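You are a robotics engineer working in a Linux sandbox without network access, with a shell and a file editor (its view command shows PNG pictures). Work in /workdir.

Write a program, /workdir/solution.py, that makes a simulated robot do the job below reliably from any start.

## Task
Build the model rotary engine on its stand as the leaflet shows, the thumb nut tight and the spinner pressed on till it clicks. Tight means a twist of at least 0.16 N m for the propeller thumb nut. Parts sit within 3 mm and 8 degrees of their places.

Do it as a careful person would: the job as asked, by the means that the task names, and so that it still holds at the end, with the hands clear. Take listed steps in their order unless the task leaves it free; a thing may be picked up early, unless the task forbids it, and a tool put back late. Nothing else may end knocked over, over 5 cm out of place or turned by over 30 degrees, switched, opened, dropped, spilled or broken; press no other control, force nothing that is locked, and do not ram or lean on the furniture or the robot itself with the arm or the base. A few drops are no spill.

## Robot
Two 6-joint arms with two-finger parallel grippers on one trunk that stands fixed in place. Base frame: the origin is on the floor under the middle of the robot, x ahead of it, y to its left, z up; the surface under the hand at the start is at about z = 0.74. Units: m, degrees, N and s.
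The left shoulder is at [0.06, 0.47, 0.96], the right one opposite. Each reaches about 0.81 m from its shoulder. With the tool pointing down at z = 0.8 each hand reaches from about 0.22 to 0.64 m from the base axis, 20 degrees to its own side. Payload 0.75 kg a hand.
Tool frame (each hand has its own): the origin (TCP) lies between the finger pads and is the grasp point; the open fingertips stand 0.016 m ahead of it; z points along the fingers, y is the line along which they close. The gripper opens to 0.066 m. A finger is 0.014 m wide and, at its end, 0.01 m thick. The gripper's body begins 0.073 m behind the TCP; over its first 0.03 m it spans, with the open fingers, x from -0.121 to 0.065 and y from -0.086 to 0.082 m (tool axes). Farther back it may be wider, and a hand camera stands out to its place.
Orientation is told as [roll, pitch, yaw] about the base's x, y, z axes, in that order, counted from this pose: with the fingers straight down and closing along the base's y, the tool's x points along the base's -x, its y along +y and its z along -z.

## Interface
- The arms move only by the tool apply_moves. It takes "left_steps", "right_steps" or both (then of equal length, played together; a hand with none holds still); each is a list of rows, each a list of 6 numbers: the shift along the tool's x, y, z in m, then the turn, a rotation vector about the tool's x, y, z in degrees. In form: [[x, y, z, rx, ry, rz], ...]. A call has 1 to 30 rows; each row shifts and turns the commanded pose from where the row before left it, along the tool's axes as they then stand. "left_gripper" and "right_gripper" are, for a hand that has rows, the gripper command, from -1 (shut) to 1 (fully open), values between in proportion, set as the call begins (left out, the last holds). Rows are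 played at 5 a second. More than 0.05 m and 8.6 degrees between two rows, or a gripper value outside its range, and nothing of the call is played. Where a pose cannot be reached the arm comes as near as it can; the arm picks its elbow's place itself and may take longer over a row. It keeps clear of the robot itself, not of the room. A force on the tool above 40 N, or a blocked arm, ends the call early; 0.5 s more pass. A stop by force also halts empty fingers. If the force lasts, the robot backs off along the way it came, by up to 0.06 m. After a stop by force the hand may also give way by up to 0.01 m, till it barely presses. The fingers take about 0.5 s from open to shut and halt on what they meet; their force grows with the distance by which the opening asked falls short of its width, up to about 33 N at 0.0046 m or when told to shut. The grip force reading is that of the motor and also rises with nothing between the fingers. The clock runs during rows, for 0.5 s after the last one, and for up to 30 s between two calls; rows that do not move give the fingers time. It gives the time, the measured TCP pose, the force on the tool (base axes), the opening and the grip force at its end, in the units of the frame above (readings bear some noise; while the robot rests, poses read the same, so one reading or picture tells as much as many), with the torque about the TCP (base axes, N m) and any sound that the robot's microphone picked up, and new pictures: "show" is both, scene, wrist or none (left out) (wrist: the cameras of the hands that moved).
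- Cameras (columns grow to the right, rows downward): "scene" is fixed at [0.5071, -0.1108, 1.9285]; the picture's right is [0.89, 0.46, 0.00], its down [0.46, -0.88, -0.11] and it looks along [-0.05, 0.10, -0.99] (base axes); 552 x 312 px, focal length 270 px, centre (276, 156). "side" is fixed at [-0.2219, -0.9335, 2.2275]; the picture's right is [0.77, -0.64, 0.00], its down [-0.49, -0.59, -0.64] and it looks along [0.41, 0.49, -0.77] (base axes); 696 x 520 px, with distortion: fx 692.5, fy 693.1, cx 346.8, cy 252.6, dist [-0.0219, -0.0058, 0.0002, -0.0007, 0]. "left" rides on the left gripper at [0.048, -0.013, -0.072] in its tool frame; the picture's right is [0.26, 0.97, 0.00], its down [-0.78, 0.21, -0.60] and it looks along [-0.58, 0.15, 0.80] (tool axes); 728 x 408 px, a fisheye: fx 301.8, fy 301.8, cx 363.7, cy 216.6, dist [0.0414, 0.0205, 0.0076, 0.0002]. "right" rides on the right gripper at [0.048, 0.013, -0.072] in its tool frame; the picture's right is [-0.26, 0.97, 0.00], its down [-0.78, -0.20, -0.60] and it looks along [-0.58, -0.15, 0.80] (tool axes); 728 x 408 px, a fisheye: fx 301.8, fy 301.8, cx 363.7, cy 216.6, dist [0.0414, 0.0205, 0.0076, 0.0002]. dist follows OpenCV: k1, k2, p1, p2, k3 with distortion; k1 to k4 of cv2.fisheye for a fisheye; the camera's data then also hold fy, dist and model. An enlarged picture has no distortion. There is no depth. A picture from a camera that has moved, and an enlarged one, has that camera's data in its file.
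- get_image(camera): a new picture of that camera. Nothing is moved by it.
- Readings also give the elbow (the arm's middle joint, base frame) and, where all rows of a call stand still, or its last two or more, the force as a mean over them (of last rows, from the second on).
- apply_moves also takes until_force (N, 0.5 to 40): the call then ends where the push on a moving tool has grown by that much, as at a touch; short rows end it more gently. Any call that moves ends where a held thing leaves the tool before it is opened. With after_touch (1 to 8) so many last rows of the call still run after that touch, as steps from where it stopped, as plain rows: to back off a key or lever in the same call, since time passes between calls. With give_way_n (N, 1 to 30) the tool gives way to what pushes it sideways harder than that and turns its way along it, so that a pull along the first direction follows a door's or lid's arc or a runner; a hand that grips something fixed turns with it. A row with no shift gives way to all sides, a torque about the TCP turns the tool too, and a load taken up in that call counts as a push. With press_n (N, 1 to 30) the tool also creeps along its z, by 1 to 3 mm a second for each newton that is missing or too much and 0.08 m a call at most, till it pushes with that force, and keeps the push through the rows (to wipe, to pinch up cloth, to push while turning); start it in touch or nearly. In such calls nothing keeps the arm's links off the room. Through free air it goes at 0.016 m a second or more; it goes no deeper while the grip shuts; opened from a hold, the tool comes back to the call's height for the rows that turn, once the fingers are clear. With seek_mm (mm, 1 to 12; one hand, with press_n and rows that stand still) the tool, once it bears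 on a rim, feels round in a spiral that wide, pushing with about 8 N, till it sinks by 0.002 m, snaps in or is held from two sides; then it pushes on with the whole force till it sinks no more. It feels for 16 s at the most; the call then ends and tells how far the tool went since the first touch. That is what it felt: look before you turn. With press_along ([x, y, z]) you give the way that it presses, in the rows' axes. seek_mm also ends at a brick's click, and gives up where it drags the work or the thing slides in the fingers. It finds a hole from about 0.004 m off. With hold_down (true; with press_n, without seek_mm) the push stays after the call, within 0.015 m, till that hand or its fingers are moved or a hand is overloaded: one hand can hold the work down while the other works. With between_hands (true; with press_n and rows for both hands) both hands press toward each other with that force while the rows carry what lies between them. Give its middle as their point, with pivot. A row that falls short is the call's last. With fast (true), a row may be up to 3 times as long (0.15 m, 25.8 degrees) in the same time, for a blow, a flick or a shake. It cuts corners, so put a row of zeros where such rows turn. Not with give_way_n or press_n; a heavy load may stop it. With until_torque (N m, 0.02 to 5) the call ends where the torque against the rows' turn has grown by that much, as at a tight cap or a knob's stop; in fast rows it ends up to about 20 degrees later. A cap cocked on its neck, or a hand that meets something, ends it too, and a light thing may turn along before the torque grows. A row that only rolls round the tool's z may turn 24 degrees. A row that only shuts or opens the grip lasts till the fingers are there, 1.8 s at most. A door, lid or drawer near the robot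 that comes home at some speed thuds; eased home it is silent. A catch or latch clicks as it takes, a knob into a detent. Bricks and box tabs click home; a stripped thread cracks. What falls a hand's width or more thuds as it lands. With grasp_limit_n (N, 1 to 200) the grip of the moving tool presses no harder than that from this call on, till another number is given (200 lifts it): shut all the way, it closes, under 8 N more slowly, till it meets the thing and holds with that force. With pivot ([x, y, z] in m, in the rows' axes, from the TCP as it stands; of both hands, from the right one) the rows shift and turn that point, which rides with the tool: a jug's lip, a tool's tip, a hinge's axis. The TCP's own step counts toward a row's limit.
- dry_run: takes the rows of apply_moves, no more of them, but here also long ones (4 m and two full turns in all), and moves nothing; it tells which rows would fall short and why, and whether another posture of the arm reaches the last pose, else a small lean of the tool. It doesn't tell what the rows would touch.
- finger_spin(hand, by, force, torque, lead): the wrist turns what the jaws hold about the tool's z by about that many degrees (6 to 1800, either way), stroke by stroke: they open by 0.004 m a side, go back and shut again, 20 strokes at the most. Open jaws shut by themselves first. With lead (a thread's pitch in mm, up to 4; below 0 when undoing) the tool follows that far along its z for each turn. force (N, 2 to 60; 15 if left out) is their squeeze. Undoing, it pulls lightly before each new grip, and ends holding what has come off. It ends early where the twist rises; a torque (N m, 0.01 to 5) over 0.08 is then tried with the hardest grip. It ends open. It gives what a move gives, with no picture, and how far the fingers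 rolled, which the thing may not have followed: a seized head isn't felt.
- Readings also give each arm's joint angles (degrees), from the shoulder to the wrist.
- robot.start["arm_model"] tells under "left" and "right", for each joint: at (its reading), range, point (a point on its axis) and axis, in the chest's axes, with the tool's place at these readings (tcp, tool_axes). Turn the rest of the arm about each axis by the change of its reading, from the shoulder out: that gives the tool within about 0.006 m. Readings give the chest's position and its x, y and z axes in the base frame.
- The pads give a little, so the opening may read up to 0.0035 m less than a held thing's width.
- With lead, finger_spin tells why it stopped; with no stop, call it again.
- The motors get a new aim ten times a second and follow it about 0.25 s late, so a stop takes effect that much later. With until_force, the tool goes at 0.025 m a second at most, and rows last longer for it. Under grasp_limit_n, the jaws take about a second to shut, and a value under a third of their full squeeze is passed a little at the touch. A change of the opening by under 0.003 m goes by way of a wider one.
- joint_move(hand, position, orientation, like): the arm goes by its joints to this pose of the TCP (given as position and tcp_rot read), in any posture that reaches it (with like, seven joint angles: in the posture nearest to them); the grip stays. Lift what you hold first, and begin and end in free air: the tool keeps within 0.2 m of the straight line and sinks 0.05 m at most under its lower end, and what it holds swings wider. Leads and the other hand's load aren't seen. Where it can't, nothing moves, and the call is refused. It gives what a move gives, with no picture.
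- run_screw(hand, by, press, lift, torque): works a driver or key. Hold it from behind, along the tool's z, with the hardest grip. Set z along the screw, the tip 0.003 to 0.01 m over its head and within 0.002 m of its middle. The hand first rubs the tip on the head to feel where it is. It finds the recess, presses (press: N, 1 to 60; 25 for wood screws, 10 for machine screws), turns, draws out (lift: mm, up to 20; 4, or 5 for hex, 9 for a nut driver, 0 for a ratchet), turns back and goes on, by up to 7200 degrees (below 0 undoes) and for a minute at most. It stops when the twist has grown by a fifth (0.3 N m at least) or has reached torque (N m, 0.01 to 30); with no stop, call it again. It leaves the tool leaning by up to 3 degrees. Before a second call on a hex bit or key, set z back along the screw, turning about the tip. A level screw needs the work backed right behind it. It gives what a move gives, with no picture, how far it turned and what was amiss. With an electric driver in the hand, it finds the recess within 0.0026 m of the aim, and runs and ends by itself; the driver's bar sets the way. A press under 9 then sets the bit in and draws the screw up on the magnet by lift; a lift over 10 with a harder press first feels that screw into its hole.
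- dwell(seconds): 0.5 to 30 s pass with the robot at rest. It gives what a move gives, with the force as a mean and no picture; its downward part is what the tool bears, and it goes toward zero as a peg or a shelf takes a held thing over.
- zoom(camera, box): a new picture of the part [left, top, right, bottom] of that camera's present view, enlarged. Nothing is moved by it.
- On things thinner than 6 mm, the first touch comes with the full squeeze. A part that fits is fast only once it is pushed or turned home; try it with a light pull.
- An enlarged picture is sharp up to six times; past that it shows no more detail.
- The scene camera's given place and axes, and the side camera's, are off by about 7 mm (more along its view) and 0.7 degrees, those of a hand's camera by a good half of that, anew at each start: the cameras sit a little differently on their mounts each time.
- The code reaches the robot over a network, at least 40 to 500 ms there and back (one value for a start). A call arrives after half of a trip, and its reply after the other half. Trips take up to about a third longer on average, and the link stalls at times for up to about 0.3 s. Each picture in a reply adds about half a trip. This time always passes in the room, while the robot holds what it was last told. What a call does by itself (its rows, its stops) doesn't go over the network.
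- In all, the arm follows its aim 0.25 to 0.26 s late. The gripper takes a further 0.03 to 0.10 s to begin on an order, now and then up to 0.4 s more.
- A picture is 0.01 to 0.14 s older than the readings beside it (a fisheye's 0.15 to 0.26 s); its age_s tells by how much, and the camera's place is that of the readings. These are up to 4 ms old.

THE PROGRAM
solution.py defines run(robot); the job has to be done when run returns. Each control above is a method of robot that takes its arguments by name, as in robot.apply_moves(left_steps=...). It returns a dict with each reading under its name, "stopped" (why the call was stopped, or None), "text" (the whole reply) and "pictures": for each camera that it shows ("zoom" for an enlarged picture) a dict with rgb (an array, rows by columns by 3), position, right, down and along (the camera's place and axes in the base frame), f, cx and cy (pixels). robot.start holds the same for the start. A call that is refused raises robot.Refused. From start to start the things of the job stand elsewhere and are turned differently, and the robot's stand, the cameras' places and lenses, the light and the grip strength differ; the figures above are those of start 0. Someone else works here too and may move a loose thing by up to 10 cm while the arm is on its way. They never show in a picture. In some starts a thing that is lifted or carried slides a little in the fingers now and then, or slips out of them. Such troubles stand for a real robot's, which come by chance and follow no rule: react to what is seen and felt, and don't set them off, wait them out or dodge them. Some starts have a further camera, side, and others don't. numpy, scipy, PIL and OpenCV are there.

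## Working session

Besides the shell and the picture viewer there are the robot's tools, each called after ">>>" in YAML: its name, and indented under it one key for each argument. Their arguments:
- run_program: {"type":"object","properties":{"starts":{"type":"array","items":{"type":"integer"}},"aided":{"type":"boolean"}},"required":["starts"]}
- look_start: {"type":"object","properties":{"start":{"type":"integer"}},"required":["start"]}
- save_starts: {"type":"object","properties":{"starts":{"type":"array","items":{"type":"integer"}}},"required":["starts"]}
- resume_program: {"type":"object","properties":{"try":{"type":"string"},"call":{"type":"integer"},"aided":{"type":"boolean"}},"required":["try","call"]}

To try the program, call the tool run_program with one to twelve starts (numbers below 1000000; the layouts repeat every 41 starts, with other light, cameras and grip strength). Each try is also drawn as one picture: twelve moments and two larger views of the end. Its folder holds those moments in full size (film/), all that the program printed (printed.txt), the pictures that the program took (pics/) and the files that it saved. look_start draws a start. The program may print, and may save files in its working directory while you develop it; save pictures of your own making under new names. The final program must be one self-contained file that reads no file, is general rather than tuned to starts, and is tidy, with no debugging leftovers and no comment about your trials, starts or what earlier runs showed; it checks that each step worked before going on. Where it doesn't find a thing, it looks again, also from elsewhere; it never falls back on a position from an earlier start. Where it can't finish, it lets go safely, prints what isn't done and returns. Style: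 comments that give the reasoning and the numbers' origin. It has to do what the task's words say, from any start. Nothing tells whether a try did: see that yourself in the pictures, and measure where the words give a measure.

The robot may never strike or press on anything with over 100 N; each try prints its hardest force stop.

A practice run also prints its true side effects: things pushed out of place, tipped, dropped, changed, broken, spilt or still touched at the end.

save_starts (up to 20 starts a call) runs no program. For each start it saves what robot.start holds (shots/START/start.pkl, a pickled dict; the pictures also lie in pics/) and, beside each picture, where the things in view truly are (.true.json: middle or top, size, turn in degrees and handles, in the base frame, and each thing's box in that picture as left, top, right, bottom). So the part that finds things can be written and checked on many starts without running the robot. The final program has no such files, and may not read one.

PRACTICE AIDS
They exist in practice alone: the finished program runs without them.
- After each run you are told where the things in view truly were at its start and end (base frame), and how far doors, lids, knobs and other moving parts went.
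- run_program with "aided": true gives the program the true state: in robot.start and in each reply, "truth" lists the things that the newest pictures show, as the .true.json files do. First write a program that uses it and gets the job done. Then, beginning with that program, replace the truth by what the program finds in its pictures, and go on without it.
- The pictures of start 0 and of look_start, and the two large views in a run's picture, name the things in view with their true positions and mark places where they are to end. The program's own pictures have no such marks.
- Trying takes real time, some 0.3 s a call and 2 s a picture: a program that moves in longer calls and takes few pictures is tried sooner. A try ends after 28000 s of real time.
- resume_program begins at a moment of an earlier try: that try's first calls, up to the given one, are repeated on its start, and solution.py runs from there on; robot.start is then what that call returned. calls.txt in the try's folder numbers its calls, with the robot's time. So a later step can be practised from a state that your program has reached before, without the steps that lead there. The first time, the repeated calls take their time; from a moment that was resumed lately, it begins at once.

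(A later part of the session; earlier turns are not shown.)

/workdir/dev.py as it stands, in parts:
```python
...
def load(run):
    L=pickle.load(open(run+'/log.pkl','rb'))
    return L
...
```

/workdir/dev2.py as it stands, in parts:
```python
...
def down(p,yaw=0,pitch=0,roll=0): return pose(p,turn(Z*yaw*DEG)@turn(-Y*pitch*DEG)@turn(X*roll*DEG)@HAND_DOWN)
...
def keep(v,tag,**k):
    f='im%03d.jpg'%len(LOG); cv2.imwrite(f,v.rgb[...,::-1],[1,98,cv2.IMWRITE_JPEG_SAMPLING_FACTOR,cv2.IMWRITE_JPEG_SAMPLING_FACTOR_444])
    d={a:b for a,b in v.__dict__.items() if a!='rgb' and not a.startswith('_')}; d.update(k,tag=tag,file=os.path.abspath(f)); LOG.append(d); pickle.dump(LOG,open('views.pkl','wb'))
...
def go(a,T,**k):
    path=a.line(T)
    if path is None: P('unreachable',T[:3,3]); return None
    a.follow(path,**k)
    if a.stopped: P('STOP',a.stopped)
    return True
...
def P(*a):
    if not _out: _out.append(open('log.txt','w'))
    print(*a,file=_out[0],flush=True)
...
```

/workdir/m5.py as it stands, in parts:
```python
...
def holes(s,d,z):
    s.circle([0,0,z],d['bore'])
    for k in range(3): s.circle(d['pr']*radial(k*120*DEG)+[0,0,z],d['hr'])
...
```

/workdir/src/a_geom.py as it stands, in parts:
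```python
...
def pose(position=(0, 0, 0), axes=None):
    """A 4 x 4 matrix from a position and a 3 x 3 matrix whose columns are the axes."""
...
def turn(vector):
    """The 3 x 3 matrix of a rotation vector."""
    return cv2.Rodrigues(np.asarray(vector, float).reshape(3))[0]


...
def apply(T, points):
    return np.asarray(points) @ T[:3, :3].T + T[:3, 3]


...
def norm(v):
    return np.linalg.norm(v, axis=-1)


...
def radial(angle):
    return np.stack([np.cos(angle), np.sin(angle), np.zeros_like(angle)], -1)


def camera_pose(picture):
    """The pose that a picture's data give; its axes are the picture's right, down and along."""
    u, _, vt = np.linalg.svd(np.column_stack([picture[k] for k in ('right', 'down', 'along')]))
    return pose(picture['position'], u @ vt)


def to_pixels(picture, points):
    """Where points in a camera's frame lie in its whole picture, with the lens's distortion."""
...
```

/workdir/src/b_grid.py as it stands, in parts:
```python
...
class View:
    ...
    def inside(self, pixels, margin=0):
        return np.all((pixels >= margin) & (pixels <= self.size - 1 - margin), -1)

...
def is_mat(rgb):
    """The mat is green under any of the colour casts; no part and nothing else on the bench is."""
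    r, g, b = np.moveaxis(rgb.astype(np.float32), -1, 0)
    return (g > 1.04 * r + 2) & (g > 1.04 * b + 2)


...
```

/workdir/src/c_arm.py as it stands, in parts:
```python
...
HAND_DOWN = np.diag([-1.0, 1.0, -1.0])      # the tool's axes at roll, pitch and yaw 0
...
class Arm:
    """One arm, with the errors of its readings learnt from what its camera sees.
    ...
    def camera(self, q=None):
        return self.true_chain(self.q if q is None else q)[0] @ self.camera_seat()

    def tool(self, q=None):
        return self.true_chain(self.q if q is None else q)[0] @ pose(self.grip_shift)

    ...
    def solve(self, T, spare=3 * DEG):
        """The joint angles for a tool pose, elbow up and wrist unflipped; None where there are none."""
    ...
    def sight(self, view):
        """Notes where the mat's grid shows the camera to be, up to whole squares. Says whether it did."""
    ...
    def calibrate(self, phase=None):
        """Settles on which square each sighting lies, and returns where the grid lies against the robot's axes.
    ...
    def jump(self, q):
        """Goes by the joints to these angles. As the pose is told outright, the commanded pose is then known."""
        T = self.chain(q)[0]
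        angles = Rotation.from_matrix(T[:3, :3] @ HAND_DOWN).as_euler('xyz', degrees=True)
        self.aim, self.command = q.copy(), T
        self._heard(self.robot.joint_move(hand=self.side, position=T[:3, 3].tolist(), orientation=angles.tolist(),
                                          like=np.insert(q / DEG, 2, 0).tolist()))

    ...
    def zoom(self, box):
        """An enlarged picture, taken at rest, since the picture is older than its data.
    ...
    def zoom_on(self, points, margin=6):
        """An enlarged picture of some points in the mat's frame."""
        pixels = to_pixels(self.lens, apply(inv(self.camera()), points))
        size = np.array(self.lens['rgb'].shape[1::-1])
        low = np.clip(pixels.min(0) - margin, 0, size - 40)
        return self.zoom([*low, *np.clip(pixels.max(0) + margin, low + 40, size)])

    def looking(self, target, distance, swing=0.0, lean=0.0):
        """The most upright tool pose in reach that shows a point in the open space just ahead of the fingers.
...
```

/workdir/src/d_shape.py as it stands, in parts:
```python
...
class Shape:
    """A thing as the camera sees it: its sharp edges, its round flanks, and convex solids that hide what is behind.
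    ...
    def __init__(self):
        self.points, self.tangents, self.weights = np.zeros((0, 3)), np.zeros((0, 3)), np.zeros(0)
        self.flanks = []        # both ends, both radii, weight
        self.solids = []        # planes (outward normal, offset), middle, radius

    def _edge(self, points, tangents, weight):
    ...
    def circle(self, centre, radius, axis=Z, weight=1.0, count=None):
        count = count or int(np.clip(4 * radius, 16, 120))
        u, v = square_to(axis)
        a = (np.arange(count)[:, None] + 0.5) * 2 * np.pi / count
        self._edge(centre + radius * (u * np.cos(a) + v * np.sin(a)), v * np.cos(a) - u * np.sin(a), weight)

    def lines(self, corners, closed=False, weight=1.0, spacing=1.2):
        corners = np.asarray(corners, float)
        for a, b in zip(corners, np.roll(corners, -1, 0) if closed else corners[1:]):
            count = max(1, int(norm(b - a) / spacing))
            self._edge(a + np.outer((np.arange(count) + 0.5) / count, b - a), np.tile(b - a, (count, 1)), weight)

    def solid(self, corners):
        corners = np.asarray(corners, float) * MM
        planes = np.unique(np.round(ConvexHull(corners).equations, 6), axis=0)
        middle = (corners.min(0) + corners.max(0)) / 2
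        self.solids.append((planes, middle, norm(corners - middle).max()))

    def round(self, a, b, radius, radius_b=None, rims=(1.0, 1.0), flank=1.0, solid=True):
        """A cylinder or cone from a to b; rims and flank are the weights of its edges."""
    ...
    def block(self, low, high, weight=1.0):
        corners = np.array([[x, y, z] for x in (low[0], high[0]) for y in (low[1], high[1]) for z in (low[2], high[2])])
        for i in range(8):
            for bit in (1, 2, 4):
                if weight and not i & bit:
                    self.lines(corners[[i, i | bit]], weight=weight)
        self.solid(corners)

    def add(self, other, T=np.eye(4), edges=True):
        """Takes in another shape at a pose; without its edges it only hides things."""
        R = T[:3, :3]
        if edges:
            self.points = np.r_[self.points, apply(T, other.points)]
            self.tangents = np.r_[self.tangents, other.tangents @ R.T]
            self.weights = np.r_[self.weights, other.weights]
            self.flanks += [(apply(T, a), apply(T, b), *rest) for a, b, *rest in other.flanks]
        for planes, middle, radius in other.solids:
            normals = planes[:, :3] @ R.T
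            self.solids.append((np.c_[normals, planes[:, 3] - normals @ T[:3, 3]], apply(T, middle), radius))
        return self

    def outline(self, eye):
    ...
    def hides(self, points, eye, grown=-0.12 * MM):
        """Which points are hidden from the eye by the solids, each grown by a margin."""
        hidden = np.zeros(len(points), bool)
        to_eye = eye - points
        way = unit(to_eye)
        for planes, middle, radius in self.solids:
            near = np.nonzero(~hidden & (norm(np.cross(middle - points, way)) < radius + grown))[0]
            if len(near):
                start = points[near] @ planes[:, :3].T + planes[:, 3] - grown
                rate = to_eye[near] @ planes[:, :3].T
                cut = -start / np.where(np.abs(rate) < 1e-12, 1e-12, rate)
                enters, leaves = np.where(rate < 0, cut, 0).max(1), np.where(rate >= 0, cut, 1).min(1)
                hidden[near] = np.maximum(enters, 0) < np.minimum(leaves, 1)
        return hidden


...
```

View /workdir/v/a.png

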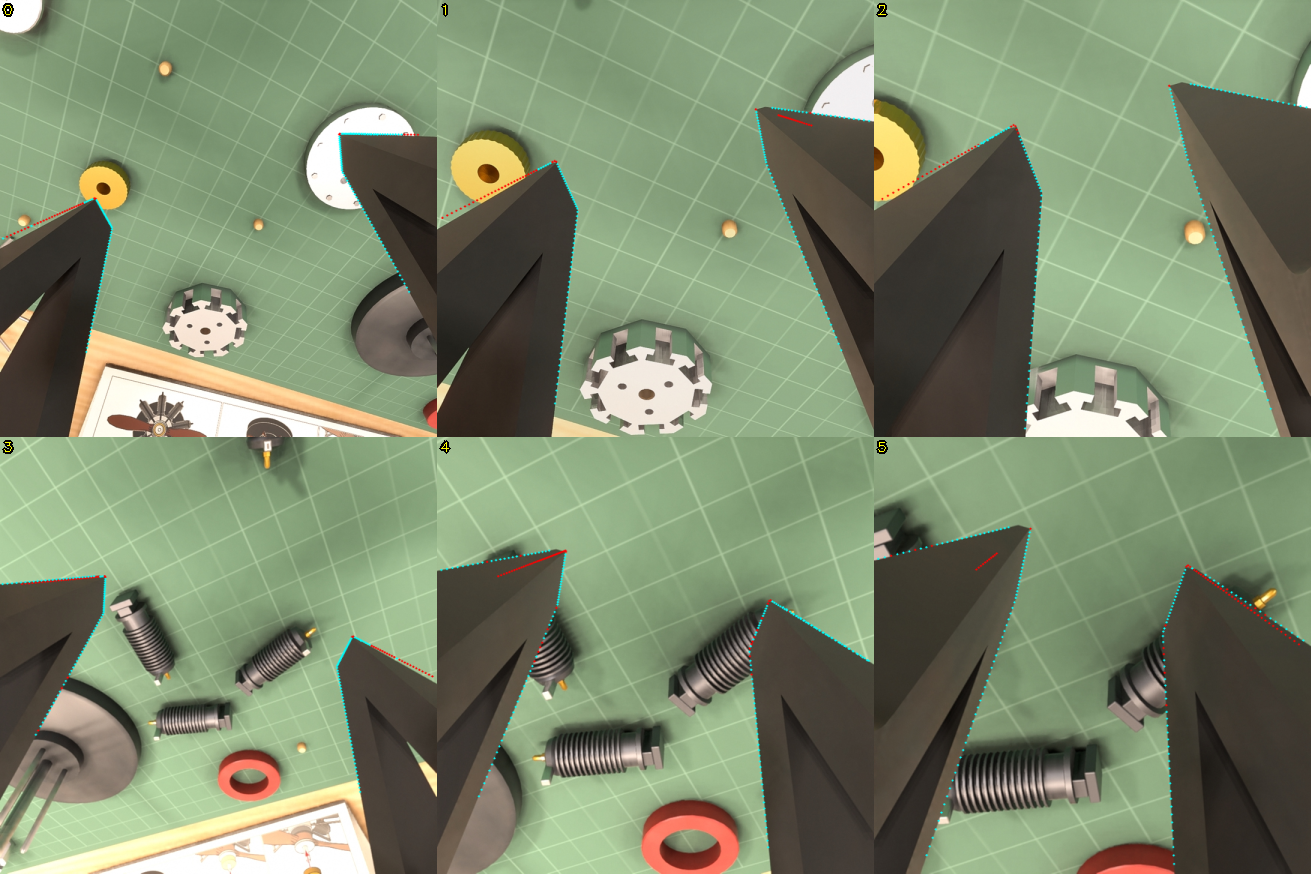

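```bash
cd /workdir && python3 - <<'EOF'
import json,glob,collections
C=collections.Counter()
for s in range(40):
    T={}
    for f in glob.glob('shots/%d/pics/*.true.json'%s):
        for t in json.load(open(f))['things']: T[(t['name'],tuple(t['centre']))]=t
    o=[]
    for t in T.values():
        n=t['name']; z=round((t['centre'][2]-0.749)*1000)
        if n=='finned cylinder':
            C[(t['tilt'],z)]+=1
        elif t['tilt']>1 or abs(t['foot_top_z'][0]-0.749)>0.0015: o.append('%s t%d z%d'%(n[:9],t['tilt'],z))
    if o: print(s,len(T),o)
print(sorted(C.items()))
print({t['name']:t['size'] for t in T.values()})
EOF
```

```text
0 16 ['push rod  t7 z7', 'propeller t16 z1', 'wooden pr t0 z16']
1 16 ['wooden pr t0 z16']
2 16 ['wooden pr t3 z8']
4 16 ['intake pi t9 z8']
5 16 ['wooden pr t31 z15']
8 16 ['wooden pr t5 z8']
9 16 ['wooden pr t0 z16']
10 16 ['wooden pr t0 z16']
12 16 ['push rod  t7 z7', 'wooden pr t0 z16']
14 16 ['propeller t21 z2', 'wooden pr t0 z16']
15 16 ['wooden pr t7 z9']
17 16 ['crankcase t13 z8']
18 16 ['wooden pr t0 z16']
19 16 ['wooden pr t0 z16']
20 16 ['wooden pr t0 z16']
21 16 ['wooden pr t6 z9']
22 16 ['wooden pr t16 z11']
24 16 ['wooden pr t8 z9']
25 16 ['wooden pr t0 z16']
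27 16 ['wooden pr t0 z16']
29 16 ['wooden pr t0 z16']
30 16 ['wooden pr t0 z16']
31 16 ['propeller t21 z3']
32 16 ['wooden pr t0 z16']
33 16 ['wooden pr t0 z16']
35 16 ['wooden pr t0 z16']
37 16 ['wooden pr t0 z16']
38 16 ['wooden pr t0 z16']
39 16 ['wooden pr t15 z15']
[((0, 5), 24), ((0, 14), 301), ((2, 14), 1), ((12, 9), 4), ((13, 11), 1), ((14, 9), 1), ((15, 12), 1), ((16, 10), 1), ((17, 9), 1), ((17, 10), 2), ((18, 10), 1), ((19, 11), 1), ((20, 11), 1), ((21, 14), 1), ((22, 11), 1), ((45, 4), 5), ((90, 1), 7), ((122, 0), 6)]
{'mounting ring': [0.052, 0.052, 0.012], 'intake pipe ring': [0.148, 0.151, 0.016], 'crankcase': [0.068, 0.069, 0.02], 'finned cylinder': [0.054, 0.021, 0.028], 'crankcase cover': [0.066, 0.067, 0.01], 'push rod ring': [0.154, 0.156, 0.014], 'propeller boss': [0.038, 0.038, 0.01], 'wooden propeller': [0.26, 0.034, 0.014]}
```

```bash
cd /workdir && python3 - <<'EOF'
s=open('src/d_shape.py').read()
s=s.replace("""        self.solids = []        # planes (outward normal, offset), middle, radius
""","""        self.solids = []        # planes (outward normal, offset), middle, radius, corners
""")
s=s.replace("self.solids.append((planes, middle, norm(corners - middle).max()))","self.solids.append((planes, middle, norm(corners - middle).max(), corners))")
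s=s.replace("""        for planes, middle, radius in other.solids:
            normals = planes[:, :3] @ R.T
            self.solids.append((np.c_[normals, planes[:, 3] - normals @ T[:3, 3]], apply(T, middle), radius))
        return self
""","""        for planes, middle, radius, corners in other.solids:
            normals = planes[:, :3] @ R.T
            self.solids.append((np.c_[normals, planes[:, 3] - normals @ T[:3, 3]], apply(T, middle), radius,
                                apply(T, corners)))
        return self

    def cloud(self, spacing=2.5 * MM):
        \"\"\"Points spread over the solids' outer faces.\"\"\"
        points = []
        for *_, corners in self.solids:
            for a, b, c in corners[ConvexHull(corners).simplices]:
                n = int(max(norm(a - b), norm(b - c), norm(c - a)) / spacing) + 1
                i, j = np.triu_indices(n + 1)
                points.append(a + np.outer(i / n, b - a) + np.outer(1 - j / n, c - a))
        points = np.concatenate(points)
        points = points[np.argsort(-norm(points - points.mean(0)))]      # of near neighbours, keep the outermost
        points = points[np.unique(np.floor(points / spacing), axis=0, return_index=True)[1]]
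        return points[self.distances(points) > -1 * MM]

    def distances(self, points, beyond=0.03):
        \"\"\"How far each point lies outside the solids, at the least; below zero inside.\"\"\"
        distance = np.full(len(points), beyond)
        for planes, middle, radius, _ in self.solids:
            offset = points - middle
            near = np.nonzero(np.einsum('ij,ij->i', offset, offset) < (radius + beyond) ** 2)[0]
            if len(near):
                distance[near] = np.minimum(distance[near], (planes[:, :3] @ points[near].T + planes[:, 3:]).max(0))
        return distance
""")
s=s.replace("for planes, middle, radius in self.solids:\n            near = np.nonzero(~hidden","for planes, middle, radius, _ in self.solids:\n            near = np.nonzero(~hidden")
open('src/d_shape.py','w').write(s)
EOF
cat > src/e_parts.py <<'EOF'
from d_shape import *

# ---------------------------------------------------------------- the kit and the hand
# Sizes are in millimetres, measured on enlarged pictures against the mat's grid.
# A disc's frame lies in the middle of its underside, with x toward one of its holes.

BORE, HOLE, HOLE_CIRCLE = 4.35, 2.32, 14
SHAFT_TOP, THREAD_START, ROD_TOP = 153, 121, 93.5
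NINTHS = np.arange(9) * 40 * DEG


def disc(radius, height, holes=False, bevel=0.0, foot=0.5):
    shape = Shape()
    shape.round([0, 0, 0], [0, 0, height - bevel], radius, rims=(foot, 0.5 if bevel else 1), flank=0.7)
    if bevel:
        shape.circle([0, 0, height], radius - bevel, weight=0.7)
    bores(shape, height, holes)
    return shape


def bores(shape, height, holes):
    shape.circle([0, 0, height], BORE, weight=1.5, count=24)
    for angle in NINTHS[::3] if holes else ():
        shape.circle(HOLE_CIRCLE * radial(angle) + Z * height, HOLE, weight=1.5)


def stand_shape():
    shape = Shape()
    shape.round([0, 0, 0], [0, 0, 14], 65, rims=(0.5, 1))
    shape.round([0, 0, 14], [0, 0, 26], 24, rims=(0.3, 0.7))
    shape.round([0, 0, 26], [0, 0, SHAFT_TOP - 2], 4, rims=(0, 0), flank=2)
    shape.round([0, 0, SHAFT_TOP - 2], [0, 0, SHAFT_TOP], 4, 3, rims=(0.5, 1.5), flank=0)
    for foot in HOLE_CIRCLE * radial(NINTHS[::3]):
        shape.round(foot + Z * 26, foot + Z * (ROD_TOP - 2.5), 2, rims=(0, 0), flank=1.5)
        shape.round(foot + Z * (ROD_TOP - 2.5), foot + Z * ROD_TOP, 2, 1, rims=(0, 0.5), flank=0)
    return shape


def ring_shape():
    shape = Shape()
    shape.round([0, 0, 0], [0, 0, 11.4], 25.9, rims=(0.8, 0.5), solid=False)
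    shape.circle([0, 0, 12], 25.3, weight=0.5)
    shape.round([0, 0, 0], [0, 0, 12], 16.4, rims=(0.7, 1), flank=0, solid=False)
    for angle in np.arange(0, 360, 30) * DEG:
        piece = np.r_[25.9 * radial(angle + np.arange(3) * 15 * DEG), 17.1 * radial(angle + np.array([0, 30]) * DEG)]
        shape.solid(np.r_[piece, piece + Z * 12])
    return shape


def intake_shape():
    shape = disc(23, 16, holes=True)
    for out in radial(NINTHS):
        shape.round(23 * out + Z * 3.5, 66 * out + Z * 3.5, 2.3, rims=(0, 0), flank=0.3)
        shape.round(66 * out + Z * 3.5, 72.5 * out + Z * 7, 2.3, rims=(0, 0), flank=0)
        shape.round(73 * out + Z * 7, 74 * out + Z * 13.5, 2.35, rims=(0, 0.6), flank=0)
    return shape


def crankcase_shape():
    """Nine faces, each with a T-slot that is open at the top."""
    shape, half = Shape(), 33 * np.tan(20 * DEG)
    slot = [(33, 4.38), (29, 4.38), (29, 7.2), (24.6, 7.2)]
    for angle in NINTHS:
        R = turn(Z * angle).T
        rim = [(33, half)] + slot + [(x, -y) for x, y in slot[::-1]] + [(33, -half)]
        shape.lines(np.c_[rim, np.full(len(rim), 20)] @ R, spacing=1.0)
        shape.lines(np.array([[33, -half, 0], [33, half, 0]]) @ R, weight=0.3)
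        shape.lines(np.array([[33, -4.38, 20], [33, -4.38, 4], [33, 4.38, 4], [33, 4.38, 20]]) @ R, weight=0.5, spacing=1.5)
    corners = 33 / np.cos(20 * DEG) * radial(NINTHS + 20 * DEG)
    shape.solid(np.r_[corners, corners + Z * 20])
    bores(shape, 20, True)
    return shape


def cylinder_shape(fins=True):
    """Its frame lies on its axis at the flange's back, with x toward the head and z along the rocker post."""
    shape = Shape()
    shape.block([0, -6.8, -7.9], [3.5, 6.8, 7.9], 1.2)
    shape.block([3.9, -3.8, -7.8], [8.2, 3.8, 7.8], 0.7)
    shape.round([8.2, 0, 0], [10.4, 0, 0], 9.8)
    shape.round([10.4, 0, 0], [49.7, 0, 0], 7.8, rims=(0, 0), flank=0.7)
    if fins:
        for x in 18 + 2.39 * np.arange(13):
            shape.round([x, 0, 0], [x + 0.85, 0, 0], 10.3, rims=(0.2, 0.2), flank=0.5)
    else:
        shape.round([18, 0, 0], [47.6, 0, 0], 10.2, rims=(0.5, 0.3), flank=1.5)
    shape.round([49.7, 0, 0], [52.7, 0, 0], 9.4, 8.4, rims=(0.4, 0.7))
    shape.block([49.8, -1.5, 6], [53.4, 1.5, 17.7], 1.5)
    shape.round([53, 0, 0], [60.5, 0, 0], 1.4, rims=(0, 0))
    return shape


def cover_shape():
    shape = disc(32.5, 10, holes=True, foot=0.3)
    for out in radial(NINTHS):
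        shape.circle(28 * out + Z * 11.2, 1.9, weight=0.25)
    return shape


def push_rod_shape():
    shape = disc(21, 14, holes=True)
    for out in radial(NINTHS):
        shape.round(21 * out + Z * 2, 79.5 * out + Z * 2, 1.1, rims=(0, 0), flank=0.25)
    return shape


def propeller_shape():
    """The blades lie along x and are twisted: their leading edge is the higher one."""
    shape = disc(17, 14)
    sections = [(17, 9.3, 9.0, 3), (28, 8, 8, 4.5), (50, 12.5, 11.7, 5), (78, 15.7, 14.3, 4.5), (104, 14.8, 13.6, 3.5),
                (122, 9.3, 8.5, 2), (130, 3.3, 2.2, 0.5)]
    for R in (np.eye(3), turn(Z * np.pi)):
        leading = np.array([[x, front, 7 + rise] for x, front, _, rise in sections]) @ R
        trailing = np.array([[x, -back, 7 - rise] for x, _, back, rise in sections]) @ R
        shape.lines(np.r_[leading, trailing[::-1]], weight=0.3, spacing=3)
        for i in range(len(sections) - 1):
            corners = np.r_[leading[i:i + 2], trailing[i:i + 2]]
            shape.solid(np.r_[corners - Z * 1.5, corners + Z * 0.1])
    return shape


def spinner_shape():
    shape = Shape()
    shape.round([0, 0, 0], [0, 0, 7.5], 11.05)
    angles = np.radians([0, 15, 30, 45, 60, 80])
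    for (r0, z0), (r1, z1) in zip(*[np.c_[11.05 * np.cos(a), 7.5 + 15 * np.sin(a)] for a in (angles[:-1], angles[1:])]):
        shape.round([0, 0, z0], [0, 0, z1], r0, r1, rims=(0, 0), flank=0.7)
    return shape


def peg_shape(radius, height):
    shape = Shape()
    shape.round([0, 0, 0], [0, 0, height], radius, rims=(0.5, 0), flank=1)
    shape.round([0, 0, height], [0, 0, height + 0.5], radius, radius - 0.8, rims=(0, 1), flank=0, solid=False)
    if radius > 5:      # a pedestal carries a pin
        shape.round([0, 0, height], [0, 0, height + 7], 3.4, rims=(0, 0), flank=0.5)
    return shape


class Kind:
    """A kind of thing. It looks the same after a turn by 1/fold of a circle; fold 0 means round.

    radius and height are its hub's, seat the height of its underside in the finished model.
    """

    def __init__(self, name, shape, colour, radius, height, fold=0, seat=None, sketch=None):
        self.name, self.shape, self.sketch, self.colour, self.fold = name, shape, sketch or shape, colour, fold
        self.radius, self.height, self.seat = radius * MM, height * MM, seat and seat * MM
        self.cloud = self.sketch.cloud(2.5 * MM if radius < 50 else 3.5 * MM)


STAND = Kind('stand', stand_shape(), 'dark', 65, 14, 3)
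RING = Kind('mounting ring', ring_shape(), 'red', 26, 12, 0, 26)
INTAKE = Kind('intake pipe ring', intake_shape(), 'copper', 23, 16, 3, 38)
CRANKCASE = Kind('crankcase', crankcase_shape(), 'steel', 33, 20, 3, 54)
CYLINDER = Kind('cylinder', cylinder_shape(), 'dark', 10.5, 10.5, 1, sketch=cylinder_shape(fins=False))
COVER = Kind('crankcase cover', cover_shape(), 'steel', 32.5, 10, 3, 74)
PUSH_RODS = Kind('push rod ring', push_rod_shape(), 'steel', 21, 14, 3, 84)
BOSS = Kind('propeller boss', disc(18.9, 10, bevel=0.5, foot=0.8), 'dark', 19, 10, 0, 98)
PROPELLER = Kind('propeller', propeller_shape(), 'wood', 17, 14, 2, 108)
WASHER = Kind('washer', disc(18, 4, bevel=0.5, foot=0.3), 'steel', 18, 4, 0, 122)
NUT = Kind('thumb nut', disc(15.1, 11), 'brass', 15, 11, 0, 126)
SPINNER = Kind('spinner', spinner_shape(), 'steel', 11, 7.5, 0, 140)
PEG = Kind('peg', peg_shape(3.5, 8), 'pine', 3.5, 8)
PEDESTAL = Kind('pedestal', peg_shape(9, 9), 'pine', 9, 9)

TIP = 15 * MM           # the fingertips' edge lies this far ahead of the TCP
TIP_WIDTH = 10.4 * MM


def finger_shape():
    """The finger on the +y side, when shut: a wedge that widens and thickens toward its root."""
    shape = Shape()
    inner = [[5.2, 0, 15], [16.7, 3.4, -19.3], [29, 7, -62]]
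    outer = [[4.7, 2.3, 15], [13.5, 17.7, -19.3], [29, 27, -62]]
    shape.lines([inner[1], inner[0], np.multiply(inner[0], [-1, 1, 1]), np.multiply(inner[1], [-1, 1, 1])], spacing=0.7)
    for i in (0, 1):
        side = np.array(inner[i:i + 2] + outer[i:i + 2])
        shape.solid(np.r_[side, side * [-1, 1, 1]])
    return shape


def body_shape(side):
    """The rest of the hand: the rail, the motor housing, the fisheye camera and the dummy camera opposite it."""
    shape, y = Shape(), -13 if side == 'left' else 13
    shape.solid([[x * w, s * 78, z] for x in (-1, 1) for s in (-1, 1) for w, z in ((24, -72), (35, -102))])
    for low, high in (([-30, -50, -76], [30, 50, -60]), ([-38, -42, -230], [38, 42, -100]),
                      ([38, y - 14, -103], [65, y + 14, -74]), ([-122, -23, -145], [-61, 23, -94]),
                      ([-70, -23, -135], [-35, 23, -86])):
        shape.block(low, high, 0)
    return shape


FINGER = finger_shape()
BODIES = {side: body_shape(side) for side in ('left', 'right')}


def fingers_shape(opening):
    return Shape().add(FINGER, pose(Y * opening / 2)).add(FINGER, pose(-Y * opening / 2, turn(Z * np.pi)))
EOF
cat > src/f_survey.py <<'EOF'
from e_parts import *

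# ---------------------------------------------------------------- the first look round

TABLE = -9 * MM                         # the table's top against the mat's
MAT_SIZE = np.array([0.35, 0.84])
MAT_HEIGHT = 0.749                      # "about 0.74" and the mat's thickness; the grid then tells it exactly


def hand_down(position, yaw=0.0, pitch=0.0):
    return pose(position, turn(Z * yaw) @ turn(-Y * pitch) @ HAND_DOWN)


def find_mat(pictures):
    """The middle of the mat, roughly, from the room's cameras: where a box of its size holds most green."""
    pitch = 0.01
    x, y = np.arange(-0.1, 1.1, pitch), np.arange(-1.0, 1.0, pitch)
    points = np.stack(np.broadcast_arrays(x[:, None], y, MAT_HEIGHT), -1)
    votes = np.zeros(points.shape[:2], np.float32)
    for picture in pictures:
        pixels = to_pixels(picture, apply(inv(camera_pose(picture)), points)).reshape(*votes.shape, 2)
        green = is_mat(cv2.blur(picture['rgb'], (3, 3))).astype(np.float32)
        votes += cv2.remap(green - 0.3, pixels.astype(np.float32), None, cv2.INTER_LINEAR)
    score = cv2.blur(votes, tuple(int(n) | 1 for n in MAT_SIZE[::-1] / pitch))
    i, j = np.unravel_index(np.argmax(score), score.shape)
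    return np.array([x[i], y[j], 0]) if score[i, j] > 0.2 else None


def wide_view(arm):
    """The open space ahead of the fingers, about 50 degrees across."""
    return arm.zoom([205, 0, 485, 280] if arm.side == 'right' else [243, 0, 523, 280])
EOF
cat > solution.py <<'EOF'
import sys,time; sys.path.insert(0,'/workdir')
from dev2 import *
from f_survey import *
def run(robot):
    pickle.dump(robot.start,open('start.pkl','wb'))
    mat=pose([0,0,0.749]); L,R=Arm(robot,'left',mat),Arm(robot,'right',mat)
    park=lambda a:down([0.27,0.45 if a is L else -0.45,0.25],0)
    for a in(L,R): a.jump(a.solve(park(a)))
    mid=find_mat([robot.get_image(camera='scene')['pictures']['scene']]+[robot.start['pictures'][k] for k in ('side',) if k in robot.start['pictures']]); P(mid)
    for a,sg in((R,-1),(L,1)):
        for dx,dy,sw in [(-.1,.38,40),(-.1,.19,-70),(-.1,0,0),(.1,0,30),(.1,.19,-40),(.1,.38,70)]:
            go(a,a.looking(mid+[dx,sg*dy,0],0.36,-sg*sw*DEG),still=3,learn=True)
            v=wide_view(a); ok=a.sight(v); keep(v,'survey',side=a.side,mid=mid); P(a.side,ok)
        ph=a.calibrate(); P(ph/MM,np.abs([gap(a.camera(q),C)/U for q,C,_ in a.sightings]).max(0))
        go(a,down(mid+[-0.05,sg*0.3,0.2],0,15),still=3,opening=0.036)
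        v=a.zoom_on(apply(a.tool(),[[0,y,z] for y in(-.025,.025) for z in (.02,-.015)])); keep(v,'fingers',side=a.side)
        go(a,park(a),opening=0.066)
    pickle.dump({a.side:(a.errors,a.sightings) for a in(L,R)},open('cal.pkl','wb'))
EOF
cd src && time python3 -c "
from f_survey import *
import pickle
for k in (STAND,RING,INTAKE,CRANKCASE,CYLINDER,COVER,PUSH_RODS,BOSS,PROPELLER,WASHER,NUT,SPINNER,PEG,PEDESTAL): print(k.name,len(k.cloud),len(k.shape.points),len(k.shape.solids),end='; ')
for s in range(40):
    p=pickle.load(open('../shots/%d/start.pkl'%s,'rb'))['pictures']; print(s,find_mat([p['scene']])[:2].round(2),find_mat([p['scene'],p['side']])[:2].round(2),end=' | ')
"; cd ..; python3 - <<'EOF'
import json,glob
for s in range(40):
    T={}
    for f in glob.glob('shots/%d/pics/*.true.json'%s):
        for t in json.load(open(f))['things']: T[(t['name'],tuple(t['centre']))]=t
    o=[t['tilt'] for t in T.values() if t['name']=='finned cylinder' and t['tilt']>2]
    if o: print(s,o,end=' ')
EOF
```

```text
stand 3757 512 10; mounting ring 1087 437 12; intake pipe ring 2351 400 28; crankcase 1899 903 1; cylinder 919 1462 20; crankcase cover 1398 456 1; push rod ring 1514 240 10; propeller boss 536 247 1; propeller 2316 306 13; washer 384 238 1; thumb nut 486 144 1; spinner 460 88 6; peg 48 32 1; pedestal 196 68 2; 0 [0.47 0.01] [0.47 0.  ] | 1 [0.47 0.03] [0.47 0.03] | 2 [0.47 0.03] [0.47 0.03] | 3 [0.49 0.01] [0.48 0.01] | 4 [0.45 0.12] [0.47 0.13] | 5 [ 0.53 -0.03] [ 0.53 -0.03] | 6 [0.46 0.08] [0.46 0.08] | 7 [0.48 0.01] [0.48 0.01] | 8 [0.48 0.13] [0.46 0.12] | 9 [0.47 0.02] [0.47 0.02] | 10 [0.46 0.09] [0.46 0.09] | 11 [0.46 0.18] [0.47 0.18] | 12 [0.49 0.14] [0.48 0.14] | 13 [0.53 0.01] [0.52 0.02] | 14 [0.47 0.04] [0.47 0.03] | 15 [0.52 0.03] [0.52 0.01] |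 16 [0.46 0.13] [0.46 0.12] | 17 [ 0.54 -0.03] [ 0.53 -0.03] | 18 [0.46 0.06] [0.47 0.07] | 19 [0.47 0.19] [0.47 0.19] | 20 [0.48 0.12] [0.46 0.11] | 21 [0.46 0.02] [0.47 0.03] | 22 [ 0.53 -0.05] [ 0.52 -0.04] | 23 [ 0.47 -0.03] [ 0.46 -0.01] | 24 [0.46 0.03] [0.47 0.04] | 25 [0.52 0.13] [0.52 0.13] | 26 [0.47 0.03] [0.47 0.03] | 27 [0.46 0.  ] [0.46 0.01] | 28 [0.47 0.12] [0.47 0.14] | 29 [0.46 0.03] [0.47 0.03] | 30 [ 0.47 -0.04] [ 0.48 -0.03] | 31 [0.54 0.07] [0.53 0.08] | 32 [0.4  0.08] [0.42 0.08] | 33 [0.47 0.02] [0.47 0.02] | 34 [0.47 0.02] [0.48 0.02] | 35 [0.48 0.11] [0.48 0.12] | 36 [0.48 0.07] [0.47 0.08] | 37 [0.41 0.06] [0.42 0.07] | 38 [0.49 0.03] [0.48 0.03] | 39 [0.46 0.02] [0.46 0.02] | 1 [21] 2 [122, 22] 3 [122] 4 [13] 5 [122] 6 [12, 16] 8 [45] 10 [90] 11 [122, 90] 12 [45] 13 [90, 45] 14 [45] 15 [17] 16 [19] 20 [122, 14] 21 [45] 22 [20] 24 [90] 25 [122] 26 [18] 27 [12] 28 [90] 30 [12] 36 [90] 37 [17, 12] 38 [15, 17] 39 [90] 
real	0m3.284s
user	0m2.658s
sys	0m0.498s
```

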